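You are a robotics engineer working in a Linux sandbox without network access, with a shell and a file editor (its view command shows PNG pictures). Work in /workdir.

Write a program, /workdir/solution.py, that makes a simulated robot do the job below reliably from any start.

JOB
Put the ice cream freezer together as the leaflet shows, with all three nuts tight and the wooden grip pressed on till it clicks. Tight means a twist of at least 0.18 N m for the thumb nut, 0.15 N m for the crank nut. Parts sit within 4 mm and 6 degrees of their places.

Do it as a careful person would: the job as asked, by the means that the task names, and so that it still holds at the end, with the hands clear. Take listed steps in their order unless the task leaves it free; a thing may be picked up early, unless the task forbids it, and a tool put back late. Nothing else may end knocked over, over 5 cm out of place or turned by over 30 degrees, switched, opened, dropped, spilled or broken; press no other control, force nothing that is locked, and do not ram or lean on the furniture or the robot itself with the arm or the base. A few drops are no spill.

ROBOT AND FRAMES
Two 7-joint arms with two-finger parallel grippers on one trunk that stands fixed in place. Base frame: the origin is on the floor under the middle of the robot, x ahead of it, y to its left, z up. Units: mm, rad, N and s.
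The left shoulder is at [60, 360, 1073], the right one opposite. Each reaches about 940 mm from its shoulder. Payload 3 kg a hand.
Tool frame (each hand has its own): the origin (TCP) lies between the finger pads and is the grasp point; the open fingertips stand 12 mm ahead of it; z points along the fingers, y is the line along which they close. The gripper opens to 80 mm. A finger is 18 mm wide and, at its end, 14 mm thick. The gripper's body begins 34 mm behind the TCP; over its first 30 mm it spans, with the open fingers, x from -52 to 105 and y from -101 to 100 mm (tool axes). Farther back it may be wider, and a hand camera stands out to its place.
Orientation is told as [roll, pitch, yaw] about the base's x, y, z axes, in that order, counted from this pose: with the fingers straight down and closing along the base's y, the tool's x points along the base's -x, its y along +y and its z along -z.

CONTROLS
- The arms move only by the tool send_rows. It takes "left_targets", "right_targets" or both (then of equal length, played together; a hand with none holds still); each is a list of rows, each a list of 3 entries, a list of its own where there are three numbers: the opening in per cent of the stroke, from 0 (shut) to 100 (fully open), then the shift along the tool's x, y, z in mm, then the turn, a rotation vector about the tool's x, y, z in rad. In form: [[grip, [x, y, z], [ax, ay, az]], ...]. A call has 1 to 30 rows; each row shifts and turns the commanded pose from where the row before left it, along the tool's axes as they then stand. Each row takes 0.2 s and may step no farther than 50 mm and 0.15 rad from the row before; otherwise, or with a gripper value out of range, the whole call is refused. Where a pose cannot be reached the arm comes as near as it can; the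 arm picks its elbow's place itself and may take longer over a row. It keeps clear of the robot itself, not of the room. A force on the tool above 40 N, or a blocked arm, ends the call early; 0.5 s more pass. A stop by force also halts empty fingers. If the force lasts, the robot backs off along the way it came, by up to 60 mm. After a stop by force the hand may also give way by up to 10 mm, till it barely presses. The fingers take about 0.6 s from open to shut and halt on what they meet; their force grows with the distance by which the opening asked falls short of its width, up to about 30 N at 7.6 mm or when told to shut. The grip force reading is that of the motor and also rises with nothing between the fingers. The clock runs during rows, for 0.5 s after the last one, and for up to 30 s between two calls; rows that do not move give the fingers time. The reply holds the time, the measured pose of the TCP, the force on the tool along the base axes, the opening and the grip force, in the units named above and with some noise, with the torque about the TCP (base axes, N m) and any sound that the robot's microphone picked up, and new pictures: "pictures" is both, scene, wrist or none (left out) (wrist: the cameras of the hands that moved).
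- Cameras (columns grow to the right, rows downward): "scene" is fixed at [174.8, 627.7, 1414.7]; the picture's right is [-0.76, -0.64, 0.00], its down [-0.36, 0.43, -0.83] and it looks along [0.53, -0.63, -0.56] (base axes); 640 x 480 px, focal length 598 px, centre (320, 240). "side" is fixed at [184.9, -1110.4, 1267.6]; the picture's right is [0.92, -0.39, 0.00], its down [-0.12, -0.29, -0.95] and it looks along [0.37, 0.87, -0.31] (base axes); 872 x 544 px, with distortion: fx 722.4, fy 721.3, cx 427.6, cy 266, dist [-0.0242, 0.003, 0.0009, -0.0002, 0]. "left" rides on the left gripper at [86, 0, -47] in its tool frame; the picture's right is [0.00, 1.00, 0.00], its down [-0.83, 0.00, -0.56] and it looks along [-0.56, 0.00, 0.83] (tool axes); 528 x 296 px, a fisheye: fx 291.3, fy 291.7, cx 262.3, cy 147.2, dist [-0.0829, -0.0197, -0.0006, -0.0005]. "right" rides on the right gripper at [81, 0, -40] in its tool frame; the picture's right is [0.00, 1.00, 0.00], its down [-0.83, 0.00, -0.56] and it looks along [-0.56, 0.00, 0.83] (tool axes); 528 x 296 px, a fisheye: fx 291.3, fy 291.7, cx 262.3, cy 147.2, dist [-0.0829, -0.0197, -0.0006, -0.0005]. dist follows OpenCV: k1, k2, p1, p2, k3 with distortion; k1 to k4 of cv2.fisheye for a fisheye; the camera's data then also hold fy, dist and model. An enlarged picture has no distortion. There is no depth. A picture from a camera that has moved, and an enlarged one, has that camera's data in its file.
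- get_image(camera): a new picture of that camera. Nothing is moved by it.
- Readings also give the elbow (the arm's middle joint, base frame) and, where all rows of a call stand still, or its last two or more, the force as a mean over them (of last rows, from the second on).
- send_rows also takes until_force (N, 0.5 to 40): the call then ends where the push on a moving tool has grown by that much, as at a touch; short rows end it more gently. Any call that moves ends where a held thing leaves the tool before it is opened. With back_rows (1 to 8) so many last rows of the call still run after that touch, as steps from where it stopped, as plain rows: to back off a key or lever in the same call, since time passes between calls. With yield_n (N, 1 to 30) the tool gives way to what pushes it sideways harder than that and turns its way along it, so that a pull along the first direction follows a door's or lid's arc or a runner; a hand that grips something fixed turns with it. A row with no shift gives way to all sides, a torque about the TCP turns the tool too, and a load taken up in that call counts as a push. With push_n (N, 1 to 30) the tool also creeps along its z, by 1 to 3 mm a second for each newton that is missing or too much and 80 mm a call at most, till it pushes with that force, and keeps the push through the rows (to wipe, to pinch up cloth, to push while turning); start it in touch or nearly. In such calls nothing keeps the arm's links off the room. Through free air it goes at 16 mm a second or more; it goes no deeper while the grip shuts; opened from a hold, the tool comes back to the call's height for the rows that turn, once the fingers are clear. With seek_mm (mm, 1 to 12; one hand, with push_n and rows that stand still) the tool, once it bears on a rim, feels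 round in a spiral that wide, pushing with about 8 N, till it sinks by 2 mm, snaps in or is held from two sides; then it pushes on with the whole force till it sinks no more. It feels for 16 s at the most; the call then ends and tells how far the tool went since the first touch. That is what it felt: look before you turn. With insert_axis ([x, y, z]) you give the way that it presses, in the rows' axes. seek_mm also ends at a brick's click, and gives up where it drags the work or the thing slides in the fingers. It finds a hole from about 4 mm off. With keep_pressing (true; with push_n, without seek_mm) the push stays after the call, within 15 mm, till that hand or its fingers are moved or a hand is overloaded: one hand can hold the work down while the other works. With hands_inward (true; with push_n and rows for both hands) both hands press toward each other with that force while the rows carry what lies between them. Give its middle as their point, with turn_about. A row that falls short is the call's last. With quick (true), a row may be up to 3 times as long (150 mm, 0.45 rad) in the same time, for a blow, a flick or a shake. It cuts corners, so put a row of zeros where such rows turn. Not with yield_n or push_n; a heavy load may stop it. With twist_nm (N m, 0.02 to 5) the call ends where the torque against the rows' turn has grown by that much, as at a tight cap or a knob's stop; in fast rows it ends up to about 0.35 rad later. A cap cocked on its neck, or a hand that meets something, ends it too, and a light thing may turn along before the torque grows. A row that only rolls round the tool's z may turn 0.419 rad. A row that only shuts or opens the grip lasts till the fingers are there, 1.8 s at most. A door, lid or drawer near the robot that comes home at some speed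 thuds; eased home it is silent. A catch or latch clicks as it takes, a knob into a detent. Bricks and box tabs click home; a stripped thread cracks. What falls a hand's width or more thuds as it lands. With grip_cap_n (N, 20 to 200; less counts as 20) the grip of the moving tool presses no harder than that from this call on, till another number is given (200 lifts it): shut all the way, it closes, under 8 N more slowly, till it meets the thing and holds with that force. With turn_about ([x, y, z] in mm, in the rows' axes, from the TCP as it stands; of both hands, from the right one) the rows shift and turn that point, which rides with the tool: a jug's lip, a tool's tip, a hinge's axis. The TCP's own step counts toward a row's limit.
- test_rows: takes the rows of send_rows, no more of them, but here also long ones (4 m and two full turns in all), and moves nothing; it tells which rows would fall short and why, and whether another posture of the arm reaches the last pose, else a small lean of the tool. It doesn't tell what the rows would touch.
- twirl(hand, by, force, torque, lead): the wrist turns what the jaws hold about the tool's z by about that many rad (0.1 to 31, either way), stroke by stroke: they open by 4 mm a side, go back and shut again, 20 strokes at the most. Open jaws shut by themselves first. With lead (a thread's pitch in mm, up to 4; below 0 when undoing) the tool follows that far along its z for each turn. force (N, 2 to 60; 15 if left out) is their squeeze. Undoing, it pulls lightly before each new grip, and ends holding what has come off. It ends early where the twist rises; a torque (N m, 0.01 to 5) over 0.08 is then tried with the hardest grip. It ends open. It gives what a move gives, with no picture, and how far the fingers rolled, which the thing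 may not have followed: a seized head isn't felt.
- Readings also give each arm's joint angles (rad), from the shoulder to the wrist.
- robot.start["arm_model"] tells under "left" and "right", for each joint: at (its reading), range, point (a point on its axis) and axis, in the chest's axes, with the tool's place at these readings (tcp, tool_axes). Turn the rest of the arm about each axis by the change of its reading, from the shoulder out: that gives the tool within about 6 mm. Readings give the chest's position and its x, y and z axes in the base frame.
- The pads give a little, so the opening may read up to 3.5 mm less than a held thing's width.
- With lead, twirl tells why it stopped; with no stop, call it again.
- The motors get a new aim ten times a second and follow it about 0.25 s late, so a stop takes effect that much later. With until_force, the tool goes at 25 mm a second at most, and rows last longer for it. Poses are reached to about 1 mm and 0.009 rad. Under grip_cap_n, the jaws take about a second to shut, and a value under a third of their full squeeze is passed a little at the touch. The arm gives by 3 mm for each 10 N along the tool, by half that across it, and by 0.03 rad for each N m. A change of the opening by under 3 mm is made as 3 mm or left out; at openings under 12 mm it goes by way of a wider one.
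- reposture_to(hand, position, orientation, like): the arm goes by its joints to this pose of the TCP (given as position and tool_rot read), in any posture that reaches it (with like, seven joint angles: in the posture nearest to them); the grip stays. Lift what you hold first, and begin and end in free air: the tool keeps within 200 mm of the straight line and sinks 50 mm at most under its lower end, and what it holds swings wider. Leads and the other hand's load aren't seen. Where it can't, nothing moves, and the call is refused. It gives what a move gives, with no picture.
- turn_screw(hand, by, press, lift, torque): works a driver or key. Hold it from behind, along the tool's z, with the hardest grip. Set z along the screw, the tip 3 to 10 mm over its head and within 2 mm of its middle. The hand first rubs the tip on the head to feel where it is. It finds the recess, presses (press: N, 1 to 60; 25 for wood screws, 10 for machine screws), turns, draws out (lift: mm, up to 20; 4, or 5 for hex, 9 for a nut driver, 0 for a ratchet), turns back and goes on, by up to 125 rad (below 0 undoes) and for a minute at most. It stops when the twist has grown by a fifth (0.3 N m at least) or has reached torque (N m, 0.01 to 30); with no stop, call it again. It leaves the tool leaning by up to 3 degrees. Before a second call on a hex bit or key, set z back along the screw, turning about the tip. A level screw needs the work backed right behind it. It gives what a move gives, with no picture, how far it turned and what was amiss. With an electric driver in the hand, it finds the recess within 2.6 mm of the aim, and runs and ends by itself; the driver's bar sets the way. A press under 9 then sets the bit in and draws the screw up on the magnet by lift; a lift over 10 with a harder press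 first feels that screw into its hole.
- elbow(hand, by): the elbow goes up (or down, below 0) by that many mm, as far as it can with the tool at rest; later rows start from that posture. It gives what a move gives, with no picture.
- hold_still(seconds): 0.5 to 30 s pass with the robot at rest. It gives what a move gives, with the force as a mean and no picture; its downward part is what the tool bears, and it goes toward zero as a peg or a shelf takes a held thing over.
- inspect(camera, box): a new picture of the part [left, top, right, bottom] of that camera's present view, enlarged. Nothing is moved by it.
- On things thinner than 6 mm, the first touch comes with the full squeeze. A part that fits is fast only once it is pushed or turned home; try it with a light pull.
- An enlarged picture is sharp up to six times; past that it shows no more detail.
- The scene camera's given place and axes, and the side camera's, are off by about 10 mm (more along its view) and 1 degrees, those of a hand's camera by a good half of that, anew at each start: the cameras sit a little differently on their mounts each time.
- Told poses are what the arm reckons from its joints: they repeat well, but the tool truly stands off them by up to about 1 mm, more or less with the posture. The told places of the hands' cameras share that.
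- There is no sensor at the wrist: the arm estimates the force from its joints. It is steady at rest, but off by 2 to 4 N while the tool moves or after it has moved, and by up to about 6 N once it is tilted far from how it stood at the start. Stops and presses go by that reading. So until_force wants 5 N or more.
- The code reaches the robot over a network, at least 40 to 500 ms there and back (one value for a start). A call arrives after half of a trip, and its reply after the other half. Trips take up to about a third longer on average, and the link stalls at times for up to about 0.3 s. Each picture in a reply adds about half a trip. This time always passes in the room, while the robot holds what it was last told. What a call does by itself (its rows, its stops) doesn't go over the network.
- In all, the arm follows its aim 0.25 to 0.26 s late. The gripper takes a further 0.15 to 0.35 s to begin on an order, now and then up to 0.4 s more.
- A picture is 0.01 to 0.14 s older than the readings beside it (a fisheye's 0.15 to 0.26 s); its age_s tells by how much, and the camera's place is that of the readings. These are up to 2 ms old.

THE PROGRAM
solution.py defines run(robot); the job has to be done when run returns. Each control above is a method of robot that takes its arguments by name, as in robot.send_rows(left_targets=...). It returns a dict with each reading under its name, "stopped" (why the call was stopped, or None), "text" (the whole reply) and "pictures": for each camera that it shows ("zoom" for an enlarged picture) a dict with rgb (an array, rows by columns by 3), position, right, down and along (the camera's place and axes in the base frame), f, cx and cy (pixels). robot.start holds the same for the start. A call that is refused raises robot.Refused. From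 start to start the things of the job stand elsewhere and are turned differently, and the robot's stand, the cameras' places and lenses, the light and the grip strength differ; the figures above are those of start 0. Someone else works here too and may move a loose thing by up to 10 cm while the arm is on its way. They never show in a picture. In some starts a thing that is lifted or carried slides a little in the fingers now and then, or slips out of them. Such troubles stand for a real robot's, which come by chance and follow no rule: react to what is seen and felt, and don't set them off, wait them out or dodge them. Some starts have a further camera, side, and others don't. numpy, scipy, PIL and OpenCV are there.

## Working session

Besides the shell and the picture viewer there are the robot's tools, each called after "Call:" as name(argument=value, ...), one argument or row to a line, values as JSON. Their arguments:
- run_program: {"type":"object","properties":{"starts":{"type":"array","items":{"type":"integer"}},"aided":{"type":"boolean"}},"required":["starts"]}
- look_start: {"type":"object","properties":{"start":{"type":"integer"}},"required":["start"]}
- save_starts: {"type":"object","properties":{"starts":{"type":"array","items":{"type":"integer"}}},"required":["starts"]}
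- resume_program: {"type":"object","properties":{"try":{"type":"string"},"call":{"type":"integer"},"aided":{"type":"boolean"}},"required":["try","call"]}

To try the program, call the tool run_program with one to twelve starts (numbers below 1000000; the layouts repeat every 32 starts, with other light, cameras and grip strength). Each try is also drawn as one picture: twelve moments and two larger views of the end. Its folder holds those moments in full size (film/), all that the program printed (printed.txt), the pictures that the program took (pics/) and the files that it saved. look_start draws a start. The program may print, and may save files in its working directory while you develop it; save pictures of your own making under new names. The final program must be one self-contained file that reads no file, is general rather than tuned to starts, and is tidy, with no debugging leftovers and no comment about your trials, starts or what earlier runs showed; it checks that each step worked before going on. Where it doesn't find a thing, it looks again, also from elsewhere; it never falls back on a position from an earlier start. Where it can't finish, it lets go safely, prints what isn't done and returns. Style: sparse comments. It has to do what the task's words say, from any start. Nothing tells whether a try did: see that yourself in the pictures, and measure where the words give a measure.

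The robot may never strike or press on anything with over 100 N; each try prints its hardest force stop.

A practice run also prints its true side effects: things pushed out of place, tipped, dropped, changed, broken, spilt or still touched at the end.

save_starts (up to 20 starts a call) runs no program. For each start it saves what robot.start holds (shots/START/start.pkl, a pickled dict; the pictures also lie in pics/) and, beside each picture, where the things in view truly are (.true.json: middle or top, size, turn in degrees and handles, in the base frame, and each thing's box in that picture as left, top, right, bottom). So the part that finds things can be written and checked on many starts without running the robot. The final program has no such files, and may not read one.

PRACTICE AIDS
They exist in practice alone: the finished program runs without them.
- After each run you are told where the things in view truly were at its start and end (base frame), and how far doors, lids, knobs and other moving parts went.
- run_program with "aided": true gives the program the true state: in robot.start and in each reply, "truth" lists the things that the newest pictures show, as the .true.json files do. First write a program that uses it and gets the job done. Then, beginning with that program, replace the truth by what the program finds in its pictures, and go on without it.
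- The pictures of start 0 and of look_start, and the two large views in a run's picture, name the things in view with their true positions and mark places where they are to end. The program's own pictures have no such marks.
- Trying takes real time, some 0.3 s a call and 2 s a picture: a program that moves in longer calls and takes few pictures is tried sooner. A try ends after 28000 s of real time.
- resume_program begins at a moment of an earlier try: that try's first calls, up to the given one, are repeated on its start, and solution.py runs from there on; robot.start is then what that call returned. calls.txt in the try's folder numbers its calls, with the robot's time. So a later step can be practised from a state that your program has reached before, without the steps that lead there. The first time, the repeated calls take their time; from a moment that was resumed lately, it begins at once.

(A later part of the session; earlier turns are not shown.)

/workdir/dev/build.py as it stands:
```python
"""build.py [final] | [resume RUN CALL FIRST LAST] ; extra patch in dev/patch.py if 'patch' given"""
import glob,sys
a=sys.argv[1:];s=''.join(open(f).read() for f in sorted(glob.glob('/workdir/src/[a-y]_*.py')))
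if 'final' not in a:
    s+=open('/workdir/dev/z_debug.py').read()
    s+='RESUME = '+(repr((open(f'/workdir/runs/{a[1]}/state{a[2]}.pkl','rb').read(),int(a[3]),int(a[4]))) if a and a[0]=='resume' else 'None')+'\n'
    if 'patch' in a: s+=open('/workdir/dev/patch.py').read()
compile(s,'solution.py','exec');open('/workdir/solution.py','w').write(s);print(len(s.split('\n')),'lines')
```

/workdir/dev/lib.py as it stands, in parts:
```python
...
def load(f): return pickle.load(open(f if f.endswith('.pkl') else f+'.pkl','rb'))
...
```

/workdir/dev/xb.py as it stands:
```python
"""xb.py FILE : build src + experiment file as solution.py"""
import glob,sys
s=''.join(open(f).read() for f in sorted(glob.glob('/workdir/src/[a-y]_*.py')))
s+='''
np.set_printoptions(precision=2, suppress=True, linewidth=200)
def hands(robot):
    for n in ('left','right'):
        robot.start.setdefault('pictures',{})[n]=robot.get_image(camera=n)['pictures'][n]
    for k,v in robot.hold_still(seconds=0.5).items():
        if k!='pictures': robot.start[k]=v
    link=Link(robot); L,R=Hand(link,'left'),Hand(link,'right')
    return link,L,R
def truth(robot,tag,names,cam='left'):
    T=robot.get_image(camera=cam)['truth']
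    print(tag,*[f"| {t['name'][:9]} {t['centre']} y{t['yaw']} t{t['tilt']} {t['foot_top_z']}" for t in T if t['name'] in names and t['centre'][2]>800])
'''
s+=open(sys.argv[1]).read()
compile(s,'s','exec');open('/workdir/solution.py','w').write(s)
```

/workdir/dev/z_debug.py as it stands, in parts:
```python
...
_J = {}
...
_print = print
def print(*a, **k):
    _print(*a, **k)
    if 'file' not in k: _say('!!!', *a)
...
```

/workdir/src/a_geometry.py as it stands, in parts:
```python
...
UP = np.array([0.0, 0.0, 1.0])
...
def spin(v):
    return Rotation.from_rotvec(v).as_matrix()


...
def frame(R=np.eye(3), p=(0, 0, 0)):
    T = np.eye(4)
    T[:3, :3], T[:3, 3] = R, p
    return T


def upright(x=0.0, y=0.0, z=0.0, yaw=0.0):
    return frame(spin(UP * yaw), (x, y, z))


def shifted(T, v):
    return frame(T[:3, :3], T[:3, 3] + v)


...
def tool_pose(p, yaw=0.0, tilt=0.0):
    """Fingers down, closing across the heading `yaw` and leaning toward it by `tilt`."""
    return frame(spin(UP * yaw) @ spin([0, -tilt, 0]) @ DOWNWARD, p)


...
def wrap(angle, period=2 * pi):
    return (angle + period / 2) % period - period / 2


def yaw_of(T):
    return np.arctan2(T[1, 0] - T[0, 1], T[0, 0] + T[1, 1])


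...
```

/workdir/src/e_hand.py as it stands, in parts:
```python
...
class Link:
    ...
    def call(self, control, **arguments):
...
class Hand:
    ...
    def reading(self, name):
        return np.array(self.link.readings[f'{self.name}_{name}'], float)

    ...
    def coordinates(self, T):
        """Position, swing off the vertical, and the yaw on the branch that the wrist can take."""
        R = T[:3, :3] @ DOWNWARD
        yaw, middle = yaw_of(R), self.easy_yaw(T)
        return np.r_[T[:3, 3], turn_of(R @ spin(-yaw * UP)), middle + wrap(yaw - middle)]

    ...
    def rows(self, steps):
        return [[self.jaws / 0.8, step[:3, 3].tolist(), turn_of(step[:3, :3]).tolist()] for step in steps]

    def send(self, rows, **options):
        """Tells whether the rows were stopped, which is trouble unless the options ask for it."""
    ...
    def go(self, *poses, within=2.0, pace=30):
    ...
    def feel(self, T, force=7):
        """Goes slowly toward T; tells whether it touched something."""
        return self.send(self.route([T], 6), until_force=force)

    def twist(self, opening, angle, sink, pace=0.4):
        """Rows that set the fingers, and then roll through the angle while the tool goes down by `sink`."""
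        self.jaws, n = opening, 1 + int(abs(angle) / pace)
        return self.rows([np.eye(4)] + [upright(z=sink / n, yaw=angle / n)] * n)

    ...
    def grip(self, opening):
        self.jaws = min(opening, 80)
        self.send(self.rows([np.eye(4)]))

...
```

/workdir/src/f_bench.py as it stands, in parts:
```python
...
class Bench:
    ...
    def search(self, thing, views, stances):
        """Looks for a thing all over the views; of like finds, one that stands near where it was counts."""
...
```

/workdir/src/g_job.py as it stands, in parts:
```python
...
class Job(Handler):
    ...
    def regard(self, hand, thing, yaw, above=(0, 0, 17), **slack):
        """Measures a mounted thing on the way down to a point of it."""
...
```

Call:
resume_program(
  try="037_start66",
  call=643,
  aided=true,
)

```text
start 66: the program ran to its end; ended at 1758 s after 206 calls; force stops 0; side effects: ic crank is still touched; ic lock is still touched; picture: runs/039_start66/film.png
truly, at the start (base frame, mm): freezer tub middle [768.0, 4.0, 820.0], turned -84.0 degrees; cream can middle [807.0, 243.0, 799.0], turned -95.0 degrees; dasher middle [641.0, 251.0, 831.0], turned -97.0 degrees; can lid middle [727.0, 412.0, 754.0], turned -69.0 degrees; bridge middle [850.0, -297.0, 761.0], turned -108.0 degrees; crank arm middle [690.0, -200.0, 759.0], turned -76.0 degrees; thumb nut middle [619.0, -65.0, 748.0], turned -11.0 degrees; thumb nut middle [616.0, -121.0, 748.0], turned -29.0 degrees; crank nut middle [629.0, -194.0, 748.0], turned 3.0 degrees; wooden grip middle [615.0, -296.0, 762.0], turned 6.0 degrees
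truly, at the end (base frame, mm): freezer tub middle [669.0, 49.0, 820.0], turned -65.0 degrees; cream can middle [669.0, 49.0, 819.0], turned -95.0 degrees; dasher middle [670.0, 49.0, 854.0], turned -130.0 degrees; can lid middle [670.0, 49.0, 884.0], turned -92.0 degrees; bridge middle [670.0, 49.0, 896.0], turned -65.0 degrees; crank arm middle [649.0, 16.0, 937.0], turned -124.0 degrees; thumb nut middle [626.0, 142.0, 890.0], turned -20.0 degrees; thumb nut middle [712.0, -43.0, 890.0], turned -60.0 degrees; crank nut middle [670.0, 49.0, 938.0], turned -161.0 degrees; wooden grip middle [615.0, -296.0, 762.0], turned 6.0 degrees
n48/55 M0.11 f0.06 o28.3 | -135:n45/51 M0.21 f0.12 o28.3 | -139:n40/46 M0.13 f0.08 o28.3 | -143:n36/43 M0.16 f0.08 o28.3 | -147:n32/39 M0.22 f0.07 o28.3 | -151:n28/35 M0.23 f0.11 o28.3 | -155:n24/31 M0.20 f0.09 o28.3 | -159:n20/27 M0.27 f0.12 o28.3 | -163:n16/23 M0.23 f0.13 o28.3 | -167:n12/19 M0.23 f0.07 o28.3 | 
shut -79:n12/19 M0.12 f0.05 o28.8 | -83:n9/16 M0.14 f0.13 o28.8 | -87:n4/11 M0.06 f0.17 o28.8 | -91:n0/7 M0.03 f0.13 o28.8 | -95:n-3/4 M-0.04 f0.21 o28.8 | -98:n-7/0 M0.00 f0.18 o28.8 | -103:n-11/-4 M0.03 f0.12 o28.8 | -107:n-16/-9 M0.04 f0.10 o28.8 | -111:n-19/-12 M0.19 f0.07 o28.8 | -115:n-23/-16 M0.25 f0.12 o28.8 | -119:n-28/-21 M0.21 f0.13 o28.8 | -123:n-32/-25 M0.13 f0.09 o28.8 | -127:n-36/-28 M0.18 f0.10 o28.8 | -131:n-40/-33 M0.25 f0.10 o28.8 | -135:n-43/-35 M0.18 f0.12 o28.8 | -139:n-45/-38 M0.27 f0.27 o28.8 | -143:n-48/-41 M0.24 f0.20 o28.9 | -147:n-52/-45 M0.20 f0.19 o28.9 | -151:n-56/-49 M0.17 f0.21 o28.9 | -155:n-60/-53 M0.13 f0.16 o28.9 | -159:n-64/-57 M0.26 f0.18 o28.9 | -163:n-68/-61 M0.29 f0.16 o28.9 | -167:n-72/-65 M0.15 f0.22 o28.9 | 
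shut -79:n-72/-65 M0.16 f-0.00 o28.6 | -83:n-75/-68 M0.31 f0.16 o28.6 | -87:n-78/-71 M0.37 f0.12 o28.6 | -91:n-82/-75 M0.36 f0.15 o28.6 | -95:n-85/-78 M0.38 f0.18 o28.6 | -99:n-87/-80 M0.32 f0.17 o28.6 | -103:n-90/-82 M0.16 f0.01 o28.5 | -107:n-90/-83 M0.31 f0.16 o28.3 | -111:n-91/-83 M0.25 f0.17 o28.1 | -115:n-91/-83 M0.35 f0.32 o28.1 | -118:n-91/-83 M0.54 f0.49 o28.1 | -123:n-96/-88 M0.29 f0.26 o28.2 | -127:n-101/-93 M0.27 f0.25 o28.2 | -131:n-104/-96 M0.29 f0.24 o28.2 | -135:n-108/-100 M0.37 f0.32 o28.2 | -138:n-109/-100 M0.75 f0.58 o28.2 | -142:n-109/-100 M0.69 f0.48 o28.5 | 
shut -171:n-109/-100 M0.12 f-0.04 o28.9 | -168:n-108/-99 M0.02 f-0.14 o28.9 | -164:n-106/-97 M-0.12 f-0.23 o28.8 | -160:n-104/-95 M-0.11 f-0.23 o28.6 | -156:n-102/-94 M-0.08 f-0.15 o28.6 | -151:n-101/-93 M-0.05 f-0.13 o28.3 | -148:n-98/-90 M-0.14 f-0.19 o28.3 | -143:n-95/-88 M-0.13 f-0.17 o28.3 | -139:n-91/-83 M-0.19 f-0.16 o28.3 | -136:n-90/-82 M-0.36 f-0.31 o28.3 | -132:n-89/-82 M-0.54 f-0.46 o28.3 | -128:n-83/-76 M-0.29 f-0.18 o28.3 | -123:n-78/-71 M-0.29 f-0.12 o28.3 | -119:n-74/-67 M-0.31 f-0.11 o28.3 | -116:n-70/-63 M-0.28 f-0.10 o28.3 | -112:n-66/-59 M-0.18 f-0.09 o28.3 | -108:n-62/-55 M-0.23 f-0.09 o28.3 | -104:n-58/-51 M-0.22 f-0.10 o28.3 | -99:n-54/-47 M-0.24 f-0.13 o28.3 | -95:n-50/-43 M-0.20 f-0.15 o28.3 | -92:n-45/-39 M-0.28 f-0.17 o28.3 | -88:n-44/-38 M-0.46 f-0.36 o28.3 | -84:n-37/-31 M-0.10 f-0.20 o28.3 |
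```

```bash
cat /workdir/runs/039_start66/printed.txt | head -2
```

```text
shut -171:n9/15 M-0.01 f-0.03 o28.9 | -163:n15/21 M-0.09 f-0.09 o28.9 | -156:n23/29 M-0.05 f-0.06 o28.9 | -148:n30/36 M0.05 f-0.03 o28.9 | -141:n37/43 M-0.01 f-0.06 o28.9 | -133:n45/52 M-0.01 f-0.03 o28.9 | -126:n51/57 M-0.08 f-0.10 o28.8 | -119:n59/65 M-0.08 f-0.10 o28.8 | -111:n67/73 M-0.07 f-0.08 o28.8 | -104:n74/80 M-0.06 f-0.09 o28.8 | -96:n82/88 M-0.03 f-0.08 o28.8 | -89:n90/96 M0.15 f-0.06 o28.8 | -81:n96/102 M0.09 f-0.08 o28.8 | 
shut -79:n97/103 M0.03 f-0.02 o28.3 | -83:n96/102 M0.04 f0.02 o28.3 | -87:n92/98 M0.11 f0.04 o28.3 | -91:n88/94 M0.03 f0.04 o28.3 | -95:n84/90 M-0.01 f0.03 o28.3 | -99:n80/86 M0.08 f0.04 o28.3 | -103:n76/82 M0.11 f0.04 o28.3 | -107:n72/78 M0.13 f0.05 o28.3 | -111:n68/74 M0.10 f0.04 o28.3 | -115:n64/71 M-0.02 f0.05 o28.3 | -119:n60/66 M0.04 f0.04 o28.3 | -123:n56/62 M0.10 f0.04 o28.3 | -127:n52/59 M0.16 f0.06 o28.3 | -131:n48/55 M0.11 f0.06 o28.3 | -135:n45/51 M0.21 f0.12 o28.3 | -139:n40/46 M0.13 f0.08 o28.3 | -143:n36/43 M0.16 f0.08 o28.3 | -147:n32/39 M0.22 f0.07 o28.3 | -151:n28/35 M0.23 f0.11 o28.3 | -155:n24/31 M0.20 f0.09 o28.3 | -159:n20/27 M0.27 f0.12 o28.3 | -163:n16/23 M0.23 f0.13 o28.3 | -167:n12/19 M0.23 f0.07 o28.3 | 
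```

```bash
cd /workdir/dev; cat > patch.py <<'E'

def _screw(self, hand, fork, nut, yaw, sweep, twist):
    robot=self.link.robot
    def true():
        t=[t for t in robot.get_image(camera=hand.name)['truth'] if 'thumb' in t['name'] and t['centre'][2]>800][0]
        return f"<{t['yaw']:.0f} z{t['centre'][2]:.0f}>"
    def rewind():
        *_, height, _, _, _, angle = hand.coordinates(hand.T) - hand.coordinates(T)
        return hand.twist(opening, angle, height)
    hand.hold = nut.part.holds[0]
    hand.jaws = opening = hand.hold.width + 9
    self.regard(hand, nut, yaw, rise=6)
    T = tool_pose(nut.T[:3, 3] + 14.5 * UP, yaw + sweep / 2)
    hand.go(shifted(T, UP * 24), within=0.5); hand.feel(T); hand.go(T, within=0.6)
    out=[true()]
    for k in range(13):
        hand.send(rewind() + hand.twist(0, sweep, sweep/2/pi, 0.4)); out.append(true())
    _print(*out)
    for k in range(8):
        hand.send(rewind()); m0=hand.reading('moment')[2]; hand.grip(0); out=[]
        for i in range(11):
            hand.send(hand.rows([upright(z=0.03,yaw=0.2)]+[np.eye(4)]*2)); out.append(f"{hand.reading('moment')[2]-m0:.2f}")
        _print(*out, true(), hand.reading('grip_force'), self.link.heard)
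    for k in range(2):
        hand.grip(opening); m0=hand.reading('moment')[2]; hand.grip(0); out=[]
        for i in range(11):
            hand.send(hand.rows([upright(z=-0.03,yaw=-0.2)]+[np.eye(4)]*2)); out.append(f"{hand.reading('moment')[2]-m0:.2f}")
        _print('back',*out, true())
        hand.send(hand.twist(opening,2.2,0))
    hand.grip(opening); hand.go(shifted(hand.T, UP * 50), pace=15)
    raise SystemError('done')
Job.screw=_screw
E
python3 build.py resume 037_start66 99 6 8 patch; grep -n "=====" ../runs/037_start66/log.txt | cut -c1-80
```

```text
1892 lines
1:0 c0 ===== finding the parts 01:18:35 1
14:71 c29 ===== drawing the tub within reach 01:24:20 60
38:254 c99 ===== mounting the can 01:28:31 80
50:329 c138 ===== mounting the dasher 01:30:39 92
63:400 c177 ===== mounting the lid 01:32:42 99
78:476 c216 ===== mounting the bridge 01:34:52 114
93:553 c260 ===== mounting the thumb nut 01:36:46 122
113:658 c329 ===== tightening the thumb nut 01:39:33 131
125:886 c396 ===== mounting the thumb nut 01:50:34 133
137:950 c434 ===== tightening the thumb nut 01:53:09 143
153:1168 c503 ===== mounting the crank arm 02:09:27 145
166:1232 c543 ===== mounting the crank nut 02:12:13 155
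178:1302 c582 ===== tightening the crank nut 02:15:15 161
194:1563 c667 ===== mounting the wooden grip 02:30:50 177
206:1636 c708 ===== pressing the wooden grip on 02:33:49 183
211:1670 c730 ===== setting the crank as shown 02:35:38 184
```

Call:
resume_program(
  try="037_start66",
  call=99,
  aided=true,
)

```text
start 66: the program ran to its end; ended at 613 s after 151 calls; force stops 0; side effects: none; picture: runs/040_start66/film.png
truly, at the start (base frame, mm): freezer tub middle [768.0, 4.0, 820.0], turned -84.0 degrees; cream can middle [807.0, 243.0, 799.0], turned -95.0 degrees; dasher middle [641.0, 251.0, 831.0], turned -97.0 degrees; can lid middle [727.0, 412.0, 754.0], turned -69.0 degrees; bridge middle [850.0, -297.0, 761.0], turned -108.0 degrees; crank arm middle [690.0, -200.0, 759.0], turned -76.0 degrees; thumb nut middle [619.0, -65.0, 748.0], turned -11.0 degrees; thumb nut middle [616.0, -121.0, 748.0], turned -29.0 degrees; crank nut middle [629.0, -194.0, 748.0], turned 3.0 degrees; wooden grip middle [615.0, -296.0, 762.0], turned 6.0 degrees
truly, at the end (base frame, mm): freezer tub middle [669.0, 48.0, 820.0], turned -66.0 degrees; cream can middle [807.0, 243.0, 799.0], turned -95.0 degrees; dasher middle [642.0, 250.0, 831.0], turned -97.0 degrees; can lid middle [727.0, 412.0, 754.0], turned -69.0 degrees; bridge middle [850.0, -297.0, 761.0], turned -108.0 degrees; crank arm middle [690.0, -200.0, 759.0], turned -76.0 degrees; thumb nut middle [774.0, -240.0, 748.0], turned 19.0 degrees; thumb nut middle [710.0, -46.0, 896.0], turned 9.0 degrees; crank nut middle [629.0, -194.0, 748.0], turned 3.0 degrees; wooden grip middle [615.0, -296.0, 762.0], turned 6.0 degrees
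While tightening the thumb nut: something is in the way of the left fingers.
While tightening the thumb nut: something is in the way of the left fingers.
While tightening the thumb nut: something is in the way of the left fingers.
While tightening the thumb nut: something is in the way of the left fingers.
While tightening the thumb nut: something is in the way of the left fingers.
While tightening the thumb nut: something is in the way of the left fingers.
While tightening the thumb nut: something is in the way of the left fingers.
While tightening the thumb nut: something is in the way of the left fingers.
Not done: tightening the thumb nut
```

```bash
cat /workdir/runs/040_start66/printed.txt | head -12 | cut -c1-300
```

```text
While tightening the thumb nut: something is in the way of the left fingers.
While tightening the thumb nut: something is in the way of the left fingers.
While tightening the thumb nut: something is in the way of the left fingers.
While tightening the thumb nut: something is in the way of the left fingers.
While tightening the thumb nut: something is in the way of the left fingers.
While tightening the thumb nut: something is in the way of the left fingers.
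While tightening the thumb nut: something is in the way of the left fingers.
While tightening the thumb nut: something is in the way of the left fingers.
Not done: tightening the thumb nut
```

```bash
cd /workdir/runs; cut -c1-200 040_start66/log.txt | head -40; grep -c . 040_start66/calls.txt; sed -n 99,104p 040_start66/calls.txt; awk '/===== tightening the thumb nut/,/tightened/' 037_start66/log.txt | cut -c1-200 | grep feel
```

```text
256 c0 ===== mounting the thumb nut 05:00:55 2
265 c4 take right thumb nut [596.7 -135.2 740.0 y0.0 l0.0] tool [596.7 -135.2 755.0 y75.0 l0.0]
276 c7   fit1 thumb nut agree 0.95 shift [-0.23 -0.79  1.39] turn [ 0.02  0.01 -0.  ]
280 c10   fit2 thumb nut agree 0.95 shift [ 0.13  0.22 -0.52] turn [ 0.03  0.   -0.  ]
284 c12   feel free [597.0 -135.4 756.1 y74.9 l0.4] off [0.4  0.4  0.24] F [-0.8  0.3 -1.2] o 40.9
288 c15   held 24.8 [-0.5  0.1  0.4] [0.1 0.4 0.4 y0.1 l0.2]
298 c23   fit3 thumb nut (held) agree 0.98 shift [ 0.46 -0.02 -0.17] turn [-0.05 -0.17 -0.  ]
298 c23   fit4 tub agree 0.98 shift [ 0.54 -1.89  1.32] turn [ 0.05  0.05 -0.01]
298 c23   in hand [-0.0 -0.0 0.5 y0.1 l0.4] goals [709.6 -46.4 889.4 y38.4 l0.0]
310 c29   feel TOUCH [710.0 -46.0 903.6 y113.0 l0.2] off [0.51 0.31 3.73] F [ 0.6 -1.1  0.8] o 24.8
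320 c37   fit5 thumb nut agree 0.94 shift [1.74 0.14 0.22] turn [-0. -0.  0.]
320 c37   confirmed [1.74 0.14 0.22] [711.3 -46.3 889.6 y-66.6 l0.0]
320 c37 ===== tightening the thumb nut 05:02:57 10
337 c40   feel TOUCH [625.1 149.9 880.7 y-66.5 l48.5] off [-1.95  5.26  5.05] F [ 0.4 -0.9 -1. ] o 47.7
346 c43 !!! While tightening the thumb nut: something is in the way of the left fingers.
357 c50   tub at [668.2 48.8 741.2 y-66.2 l0.1]
374 c55   feel TOUCH [624.4 151.0 881.3 y-65.9 l48.4] off [-1.17  5.3   5.94] F [-0.8  2.8  4.3] o 47.7
384 c58 !!! While tightening the thumb nut: something is in the way of the left fingers.
395 c65   tub at [668.3 48.6 741.0 y-66.3 l0.1]
410 c69   feel TOUCH [623.7 150.4 880.9 y-66.2 l48.3] off [-2.    4.85  5.8 ] F [ 1.5  0.2 -1. ] o 47.7
413 c71   elbow left [ 222.1  552.9 1280. ] [-1.2   1.35]
416 c72    TEXT ['left hand out of reach, approached as far as the arm can: row 1']
422 c73 !!! While tightening the thumb nut: something is in the way of the left fingers.
433 c80   tub at [668.0 48.6 740.8 y-66.3 l0.1]
446 c82   feel TOUCH [624.0 150.3 881.4 y-66.3 l48.2] off [-1.46  4.75  6.46] F [0.7 0.7 2.6] o 47.7
450 c84   elbow left [ 222.1  600.  1223.8] [-1.25  1.29]
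453 c85    TEXT ['left hand out of reach, approached as far as the arm can: row 1']
459 c86 !!! While tightening the thumb nut: something is in the way of the left fingers.
470 c93   tub at [668.3 48.6 740.7 y-66.3 l0.1]
484 c96   feel TOUCH [623.2 151.9 881.7 y-66.6 l48.2] off [-2.54  6.31  6.88] F [ 0.1 -1.3  1.9] o 47.7
487 c98   elbow left [ 185.9  277.1 1362.1] [-2.12  2.24]
489 c99    TEXT ['left hand out of reach, approached as far as the arm can: row 1']
495 c100 !!! While tightening the thumb nut: something is in the way of the left fingers.
506 c107   tub at [668.2 48.9 740.5 y-66.2 l0.1]
522 c112   feel TOUCH [623.8 152.5 881.4 y-66.6 l48.6] off [-1.76  6.73  6.69] F [-0.2  0.9  1. ] o 47.7
526 c114   elbow left [ 185.9  283.2 1363.9] [-2.16  2.29]
527 c115    TEXT ['left hand out of reach, approached as far as the arm can: row 1']
533 c116 !!! While tightening the thumb nut: something is in the way of the left fingers.
544 c123   tub at [668.2 49.1 740.4 y-66.3 l0.1]
559 c126   feel TOUCH [624.6 151.1 880.2 y-66.9 l48.1] off [-1.    5.13  5.6 ] F [-0.2  0.8 -0.4] o 47.7
250
99 254.9 s inspect
100 256.5 s hold_still
101 260.7 s send_rows
102 263.9 s send_rows
103 265.4 s hold_still
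104 265.7 s inspect
677 c335   feel free [626.1 143.2 876.7 y-65.4 l49.1] off [-0.14 -0.57  0.27] F [ 0.3  1.5 -0.1] o 48.1
701 c348   feel free [712.6 -44.8 904.1 y177.9 l0.4] off [0.47 0.03 0.37] F [-1.2 -0.9 -0.5] o 33.8
964 c439   feel free [716.2 -48.5 874.4 y114.9 l48.8] off [0.25 0.43 0.37] F [ 0.8 -1.6  0.4] o 48.1
984 c451   feel free [627.0 140.9 902.5 y-2.6 l0.1] off [-0.45  0.14 -0.65] F [0.4 0.2 1.9] o 33.9
```

```bash
cd /workdir/dev; cat >> patch.py <<'E'
_att=Job.attempt
def _once(self,name,step):
    _J.update(j=self); step(); return True
Job.attempt=_once
E
python3 build.py resume 037_start66 99 8 10 patch
```

```text
1896 lines
```

Call:
resume_program(
  try="037_start66",
  call=99,
  aided=true,
)

```text
start 66: the program ran to its end; ended at 666 s after 233 calls; force stops 0; side effects: none; picture: runs/041_start66/film.png
truly, at the start (base frame, mm): freezer tub middle [768.0, 4.0, 820.0], turned -84.0 degrees; cream can middle [807.0, 243.0, 799.0], turned -95.0 degrees; dasher middle [641.0, 251.0, 831.0], turned -97.0 degrees; can lid middle [727.0, 412.0, 754.0], turned -69.0 degrees; bridge middle [850.0, -297.0, 761.0], turned -108.0 degrees; crank arm middle [690.0, -200.0, 759.0], turned -76.0 degrees; thumb nut middle [619.0, -65.0, 748.0], turned -11.0 degrees; thumb nut middle [616.0, -121.0, 748.0], turned -29.0 degrees; crank nut middle [629.0, -194.0, 748.0], turned 3.0 degrees; wooden grip middle [615.0, -296.0, 762.0], turned 6.0 degrees
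truly, at the end (base frame, mm): freezer tub middle [667.0, 49.0, 820.0], turned -67.0 degrees; cream can middle [807.0, 243.0, 799.0], turned -95.0 degrees; dasher middle [641.0, 251.0, 831.0], turned -97.0 degrees; can lid middle [727.0, 412.0, 754.0], turned -69.0 degrees; bridge middle [850.0, -297.0, 761.0], turned -108.0 degrees; crank arm middle [690.0, -200.0, 759.0], turned -76.0 degrees; thumb nut middle [627.0, 143.0, 891.0], turned -14.0 degrees; thumb nut middle [595.0, -136.0, 748.0], turned -28.0 degrees; crank nut middle [629.0, -194.0, 748.0], turned 3.0 degrees; wooden grip middle [615.0, -296.0, 762.0], turned 6.0 degrees
<103 z896> <-24 z896> <-149 z895> <85 z895> <-41 z895> <-168 z894> <66 z894> <-59 z894> <175 z893> <49 z893> <-78 z892> <155 z892> <30 z892> <-96 z891>
0.13 0.06 0.14 0.04 0.08 0.07 0.10 0.08 0.03 0.09 0.07 <137 z891> 42.1 
-0.02 0.12 0.07 0.04 -0.02 0.02 0.10 0.04 -0.01 -0.03 -0.08 <11 z891> 41.3 
0.00 0.10 0.00 0.08 0.00 0.12 0.08 -0.05 0.07 0.10 0.11 <-115 z890> 41.8 
-0.05 -0.07 -0.08 0.02 -0.15 -0.07 -0.16 -0.26 -0.18 -0.01 -0.03 <121 z890> 41.6 
0.10 0.36 0.41 0.38 0.11 0.27 0.05 0.21 0.30 0.08 0.53 <101 z890> 42.0 
0.15 -0.06 0.48 0.23 -0.08 0.12 0.14 0.33 0.11 -0.16 0.30 <101 z890> 41.7 
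0.24 0.01 0.47 0.17 0.18 0.30 0.09 0.34 0.18 0.03 0.41 <102 z890> 42.0 
0.24 0.06 0.50 0.03 -0.09 0.19 -0.07 0.20 0.20 0.02 0.49 <101 z890> 42.3 
back -0.16 -0.40 -0.24 -0.06 -0.04 -0.01 0.00 -0.14 -0.10 -0.23 -0.24 <-140 z890>
back 0.15 0.20 0.08 0.27 0.32 0.27 0.25 0.12 0.19 0.20 0.17 <-14 z891>
f); step(); return True
                       ~~~~^^
  File "solution.py", line 1681, in tighten_thumb_nut
    self.tighten(nut, self.left if y < 0 else self.right, np.arctan2(y, x), 2.2, 0.18, ear, 28)
    ~~~~~~~~~~~~^^^^^^^^^^^^^^^^^^^^^^^^^^^^^^^^^^^^^^^^^^^^^^^^^^^^^^^^^^^^^^^^^^^^^^^^^^^^^^^
  File "solution.py", line 1783, in g
    r = f(self, *a, **k)
  File "solution.py", line 1671, in tighten
    self.screw(hand, fork, nut, yaw, sweep, twist)
    ~~~~~~~~~~^^^^^^^^^^^^^^^^^^^^^^^^^^^^^^^^^^^^
  File "solution.py", line 1890, in _screw
    raise SystemError('done')
SystemError: done
```

```bash
cat /workdir/runs/041_start66/printed.txt | head -3 | cut -c1-300
```

```text
<103 z896> <-24 z896> <-149 z895> <85 z895> <-41 z895> <-168 z894> <66 z894> <-59 z894> <175 z893> <49 z893> <-78 z892> <155 z892> <30 z892> <-96 z891>
0.13 0.06 0.14 0.04 0.08 0.07 0.10 0.08 0.03 0.09 0.07 <137 z891> 42.1 
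-0.02 0.12 0.07 0.04 -0.02 0.02 0.10 0.04 -0.01 -0.03 -0.08 <11 z891> 41.3 
```

```bash
cd /workdir/dev; cat > short.py <<'E'
import re,json,glob,sys,numpy as np
END={46:(-73,[(722,-77,112),(661,118,22)],-49,137),78:(-73,[(652,126,-69),(712,-69,-158)],-141,-89),83:(-85,[(667,-83,-34),(649,121,-80)],-150,-144),
91:(-72,[(724,-80,18),(660,114,-162)],-139,-177),88:(-74,[(700,-79,71),(644,117,12)],-49,-88),79:(-69,[(738,-105,-105),(664,85,-21)],-136,-157),
64:(-75,[(663,97,20),(717,-100,-69)],-51,-179),65:(-80,[(680,-72,-74),(644,129,-30)],-147,-141),66:(-65,[(628,142,-20),(714,-43,-60)],-131,129),
67:(-79,[(711,-80,11),(674,121,56)],34,-94),68:(-75,[(635,127,-116),(687,-70,-68)],-142,-136)}
CR={46:-133,78:-134,83:-144,91:-132,88:-133,79:-130,64:-134,65:-141,66:-124,67:-139,68:-136}
w=lambda a:(a+180)%360-180
for s,(ty,ends,dy,cn) in END.items():
    tr={}
    for f in glob.glob(f'/workdir/shots/{s%32}/pics/*.true.json'):
        for t in json.load(open(f))['things']: tr[(t['name'],*t['centre'])]=t
    nuts=[dict(n='crank' if 'crank' in t['name'] else 'thumb',p=np.array(t['centre'][:2]),y=t['yaw']) for t in tr.values() if 'nut' in t['name']]
    cur=None;out=[];tub=None;crank=None
    for l in open(f'/workdir/runs/037_start{s}/log.txt'):
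        m=re.search(r'take \w+ (.*?) \[(\S+) (\S+)',l)
        if m:
            cur=None
            if 'nut' in m[1]:
                p=np.array([float(m[2]),float(m[3])]);cur=min((n for n in nuts if n['n'] in m[1]),key=lambda n:np.linalg.norm(n['p']-p));cur['moved']=cur.get('moved') or np.linalg.norm(cur['p']-p)>6;y0=None
        m=re.search(r'confirmed.*\] \[(\S+) (\S+) (\S+) y(\S+)',l)
        if m and 916<float(m[3])<922: crank=float(m[4])
        if m and 872<float(m[3])<879: tub=float(m[4])
        m=re.search(r'feel (\w+) \[(\S+) (\S+) (\S+) y(\S+)',l)
        if m and cur:
            if y0 is None: y0=float(m[5])
            else: cur['p']=np.array([float(m[2]),float(m[3])]);cur['y']+=float(m[5])-y0;y0=float(m[5])
        if 'confirmed' in l and cur:
            if cur['n']=='thumb':
                e=min(ends,key=lambda e:np.linalg.norm(cur['p']-e[:2])); out.append(f"thumb {w((e[2]-ty)-(cur['y']-tub)):5.0f}{'?' if cur['moved'] else ' '}(res {(e[2]-ty)%45})")
            else: out.append(f"crank {w((cn-CR[s]+6.5)-(cur['y']-crank)):5.0f}{'?' if cur['moved'] else ' '}(res {(cn-CR[s])%45})")
            cur=None
    print(s,*out,sep='  |  ')
E
python3 short.py
```

```text
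46  |  thumb   -33 (res 5)  |  thumb   -58 (res 5)  |  crank  -136 (res 0)
78  |  thumb   -43 (res 5)  |  thumb   -50 (res 4)  |  crank  -147 (res 0)
83  |  thumb   -48 (res 6)  |  thumb   -59 (res 5)  |  crank  -138 (res 0)
91  |  thumb   -51 (res 0)  |  thumb   -38 (res 0)  |  crank  -155 (res 0)
88  |  thumb   -60 (res 10)  |  thumb   -33 (res 41)  |  crank   153 (res 0)
79  |  thumb   -62 (res 9)  |  thumb   -57 (res 3)  |  crank  -164 (res 18)
64  |  thumb    -8?(res 6)  |  thumb   -96?(res 5)  |  crank  -178 (res 0)
65  |  thumb   -50 (res 6)  |  thumb   -44 (res 5)  |  crank  -176 (res 0)
66  |  thumb   -57 (res 5)  |  thumb   -66 (res 0)  |  crank   151 (res 28)
67  |  thumb   -28 (res 0)  |  thumb   -25 (res 0)  |  crank  -121 (res 0)
68  |  thumb   -47 (res 7)  |  thumb   -47 (res 4)  |  crank   172 (res 0)
```

```bash
cd /workdir/runs; grep -E "take|feel|set down" 037_start66/log.txt | head -14 | cut -c1-130; echo; grep -E "take|feel|confirmed|fit" 041_start66/log.txt | cut -c1-150
```

```text
113 c33 take right thumb nut [620.1 -63.9 740.0 y-0.0 l0.0] tool [620.1 -63.9 755.0 y165.0 l0.0]
140 c45   feel free [620.6 -65.7 755.2 y165.1 l0.2] off [ 0.05 -1.02 -0.72] F [-1.3 -0.6  0.5] o 40.9
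152 c52   feel TOUCH [775.2 -240.7 756.3 y-164.6 l0.3] off [ 0.85 -0.52  6.92] F [0.7 0.  1.3] o 25.2
156 c54 set down [775.0 -240.0 740.0 y30.0 l0.0]
169 c58 take left thumb nut [617.2 -119.7 740.0 y0.0 l0.0] tool [617.2 -119.7 755.0 y-90.0 l0.0]
193 c67   feel free [614.8 -120.3 755.4 y-89.8 l0.1] off [-0.34 -0.7  -0.53] F [-1.   0.   1.7] o 40.9
202 c74   feel TOUCH [595.1 -134.8 756.0 y-90.2 l0.2] off [0.1  0.3  6.93] F [-0.2  0.2 -0.1] o 25.1
206 c76 set down [595.0 -135.0 740.0 y0.0 l0.0]
214 c79 take left tub [768.3 5.9 741.2 y-83.4 l0.1] tool [691.5 12.0 868.2 y-94.6 l0.1]
236 c89   feel free [691.7 12.1 868.1 y-94.5 l0.2] off [0.69 0.47 0.6 ] F [-0.7  1.2  1.4] o 25.5
265 c102 take left can [807.8 244.6 740.0 y-3.1 l0.0] tool [772.1 226.5 846.0 y-63.1 l0.0]
293 c113   feel free [771.3 226.0 845.1 y-62.8 l0.2] off [ 0.33  0.27 -1.32] F [-0.2  0.2  0.8] o 20.1
319 c130   feel TOUCH [631.4 33.3 866.8 y-66.1 l0.7] off [-0.63 -0.43  4.02] F [ 0.  -1.3  2.9] o 3.4
337 c141 take left dasher [641.1 251.9 740.0 y-6.2 l0.0] tool [641.2 251.9 892.0 y-51.2 l0.0]

265 c4 take right thumb nut [776.4 -238.8 740.0 y30.0 l0.0] tool [776.4 -238.8 755.0 y-45.0 l0.0]
276 c7   fit1 thumb nut agree 0.95 shift [-2.06 -0.55  1.21] turn [-0.01 -0.01 -0.  ]
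280 c10   fit2 thumb nut agree 0.94 shift [ 0.02 -0.19 -0.32] turn [-0.03 -0.03 -0.  ]
285 c13   feel free [774.4 -240.1 756.3 y-45.2 l0.3] off [ 0.01 -0.58  0.44] F [-0.6 -0.5 -0.1] o 40.9
303 c26   fit3 thumb nut (held) agree 0.97 shift [ 0.33 -0.06 -0.11] turn [-0.1  -0.29  0.  ]
303 c26   fit4 tub agree 0.91 shift [ 0.61 -1.75  1.35] turn [ 0.02  0.01 -0.42]
313 c30   feel TOUCH [628.3 141.3 903.4 y38.1 l0.1] off [-0.17  0.13  3.62] F [-0.8 -0.5  1.7] o 25.1
322 c38   fit5 thumb nut agree 0.95 shift [ 0.41 -0.06 -0.17] turn [ 0.04 -0.04  0.  ]
322 c38   confirmed [ 0.42 -0.05 -0.17] [629.2 141.3 889.3 y-67.1 l0.1]
334 c40   feel free [710.1 -51.2 874.7 y112.9 l48.7] off [ 0.22 -0.91 -0.66] F [-0.4 -0.1 -1.6] o 48.1
345 c47   fit6 thumb nut agree 0.94 shift [-1.48  1.51 -0.15] turn [ 0.01 -0.01  0.  ]
356 c52   feel free [627.3 142.8 903.3 y-4.3 l0.1] off [-0.39  0.03 -0.33] F [ 1.4 -0.6  0.4] o 33.8
```

```bash
cd /workdir/dev; cat > x1.py <<'E'
def run(robot):
    link,hand,fork=hands(robot)
    T=tool_pose((670.66,50.25,951.56),np.radians(-78.7)); opening=38; hand.jaws=38; fork.jaws=29
    def rel():
        t={t['name']:t for t in robot.get_image(camera='left')['truth']}
        return wrap(t['crank nut']['yaw']-t['crank arm']['yaw'],360)
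    def to(off):
        hand.jaws=opening; hand.send(hand.rows([np.eye(4)]))
        G=T@upright(yaw=off); a=yaw_of(inv(hand.T)@G); n=1+int(abs(a)/0.4)
        hand.send(hand.rows([upright(yaw=a/n)]*n)); hand.send(hand.rows([inv(hand.T)@G]))
    def stroke(shift=0,tilt=0,dz=0,back=0,n=16,cap=20):
        to(0); hand.jaws=0
        w=np.tile([1,1,-1,-1],8)[:n]*1.0; w=np.convolve(w,[.5,.5])[:n]; w[-1]=0
        P=[np.eye(4)]+[upright(yaw=0.08*(k+1)+back*w[k])@frame(spin([tilt*w[k],0,0]),(0,shift*w[k],dz*w[k])) for k in range(n)]
        link.call('send_rows',left_targets=hand.rows([np.eye(4)]+[inv(a)@b for a,b in zip(P,P[1:])]),grip_cap_n=cap)
        return f"{rel():.0f}(g{hand.reading('grip_force'):.0f})"
    def reset():
        a=np.radians(-25-rel())+0.12
        to(1.6); hand.jaws=0; n=1+int(abs(a)/0.15)
        link.call('send_rows',left_targets=hand.rows([np.eye(4)]+[upright(yaw=-a/n)]*n),grip_cap_n=200)
        return rel()
    fork.grip(0)
    print('plain',stroke(),stroke(),stroke(),flush=True)
    for name,kw in (('tilt.08',dict(tilt=0.08)),('shift2',dict(shift=2)),('dz2',dict(dz=2)),('back',dict(back=0.065))):
        r=reset() if rel()<-50 else rel()
        print(name,'from',r,stroke(**kw),stroke(**kw),flush=True)
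E
python3 xb.py x1.py
```

```text
(no output)
```

Call:
resume_program(
  try="037_start66",
  call=643,
  aided=true,
)

```text
start 66: the program ran to its end; ended at 1617 s after 67 calls; force stops 0; side effects: ic crank is still touched; ic lock is still touched; picture: runs/042_start66/film.png
truly, at the start (base frame, mm): freezer tub middle [768.0, 4.0, 820.0], turned -84.0 degrees; cream can middle [807.0, 243.0, 799.0], turned -95.0 degrees; dasher middle [641.0, 251.0, 831.0], turned -97.0 degrees; can lid middle [727.0, 412.0, 754.0], turned -69.0 degrees; bridge middle [850.0, -297.0, 761.0], turned -108.0 degrees; crank arm middle [690.0, -200.0, 759.0], turned -76.0 degrees; thumb nut middle [619.0, -65.0, 748.0], turned -11.0 degrees; thumb nut middle [616.0, -121.0, 748.0], turned -29.0 degrees; crank nut middle [629.0, -194.0, 748.0], turned 3.0 degrees; wooden grip middle [615.0, -296.0, 762.0], turned 6.0 degrees
truly, at the end (base frame, mm): freezer tub middle [670.0, 50.0, 820.0], turned -65.0 degrees; cream can middle [670.0, 50.0, 819.0], turned -96.0 degrees; dasher middle [671.0, 50.0, 854.0], turned -131.0 degrees; can lid middle [671.0, 50.0, 884.0], turned -92.0 degrees; bridge middle [671.0, 50.0, 896.0], turned -65.0 degrees; crank arm middle [648.0, 18.0, 937.0], turned -125.0 degrees; thumb nut middle [627.0, 142.0, 890.0], turned -20.0 degrees; thumb nut middle [713.0, -43.0, 890.0], turned -60.0 degrees; crank nut middle [671.0, 50.0, 938.0], turned -170.0 degrees; wooden grip middle [615.0, -296.0, 762.0], turned 6.0 degrees
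plain -1(g21) 0(g19) -41(g19)
tilt.08 from -41.0 -45(g17) -46(g17)
shift2 from -45.0 -46(g18) -45(g18)
dz2 from -45.0 -46(g18) -46(g17)
back from -46.0 -45(g17) -45(g18)
```

```bash
cd /workdir; ls; ls src dev runs; wc -l src/*
```

```text
__pycache__
dev
pics
runs
shots
solution.py
src
src_v1
src_v2
start0
tab.py
dev:
base.py
build.py
cal0.py
cal1.pkl
cal1.py
cal2.py
cal3.pkl
cal3.py
cal4.py
cal5.pkl
cal5.py
col1.py
dimfit.py
dims1.py
dims2.py
dims3.py
dims4.py
e1.py
e2.py
e3.py
e4.py
e5.py
e6.py
ed.py
exp_drop.py
fake.py
leaf1.py
lib.py
m.jpg
mont.py
off1.py
par1.pkl
par2.pkl
par3.pkl
patch.py
per1.py
per2.py
scan1.py
scan2.py
scan3.py
scan4.py
short.py
t14.py
t143.py
t45.py
t69.py
tfar.py
tmp1.py
tw.py
vis0.py
x1.py
xb.py
xh.py
z_debug.py

runs:
002_start1
004_start0
005_start0
006_start0
007_start0
008_start0
009_start0
010_start0
011_start0
012_start0
013_start0
014_start1
014_start11
014_start14
014_start20
014_start23
014_start28
014_start4
014_start8
015_start0
016_start0
017_start0
018_start0
019_start0
020_start0
021_start0
022_start0
023_start0
023_start1
024_start0
024_start2
024_start3
024_start5
025_start0
025_start10
025_start11
025_start12
025_start13
025_start2
025_start4
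025_start5
025_start6
025_start7
025_start8
025_start9
026_start4
027_start4
028_start4
029_start0
029_start1
029_start10
029_start12
029_start14
029_start15
029_start16
029_start17
029_start18
029_start3
029_start4
029_start9
030_start19
030_start21
030_start27
030_start32
030_start33
030_start35
030_start36
030_start37
030_start40
030_start42
030_start43
030_start45
031_start43
032_start43
033_start43
034_start14
035_start14
036_start46
036_start51
036_start69
036_start77
037_start46
037_start64
037_start65
037_start66
037_start67
037_start68
037_start72
037_start78
037_start79
037_start83
037_start88
037_start91
038_start66
039_start66
040_start66
041_start66
042_start66

src:
a_geometry.py
b_shapes.py
c_vision.py
d_parts.py
e_hand.py
f_bench.py
g_job.py
  237 src/a_geometry.py
   74 src/b_shapes.py
  259 src/c_vision.py
  127 src/d_parts.py
  236 src/e_hand.py
  515 src/f_bench.py
  315 src/g_job.py
 1763 total
```

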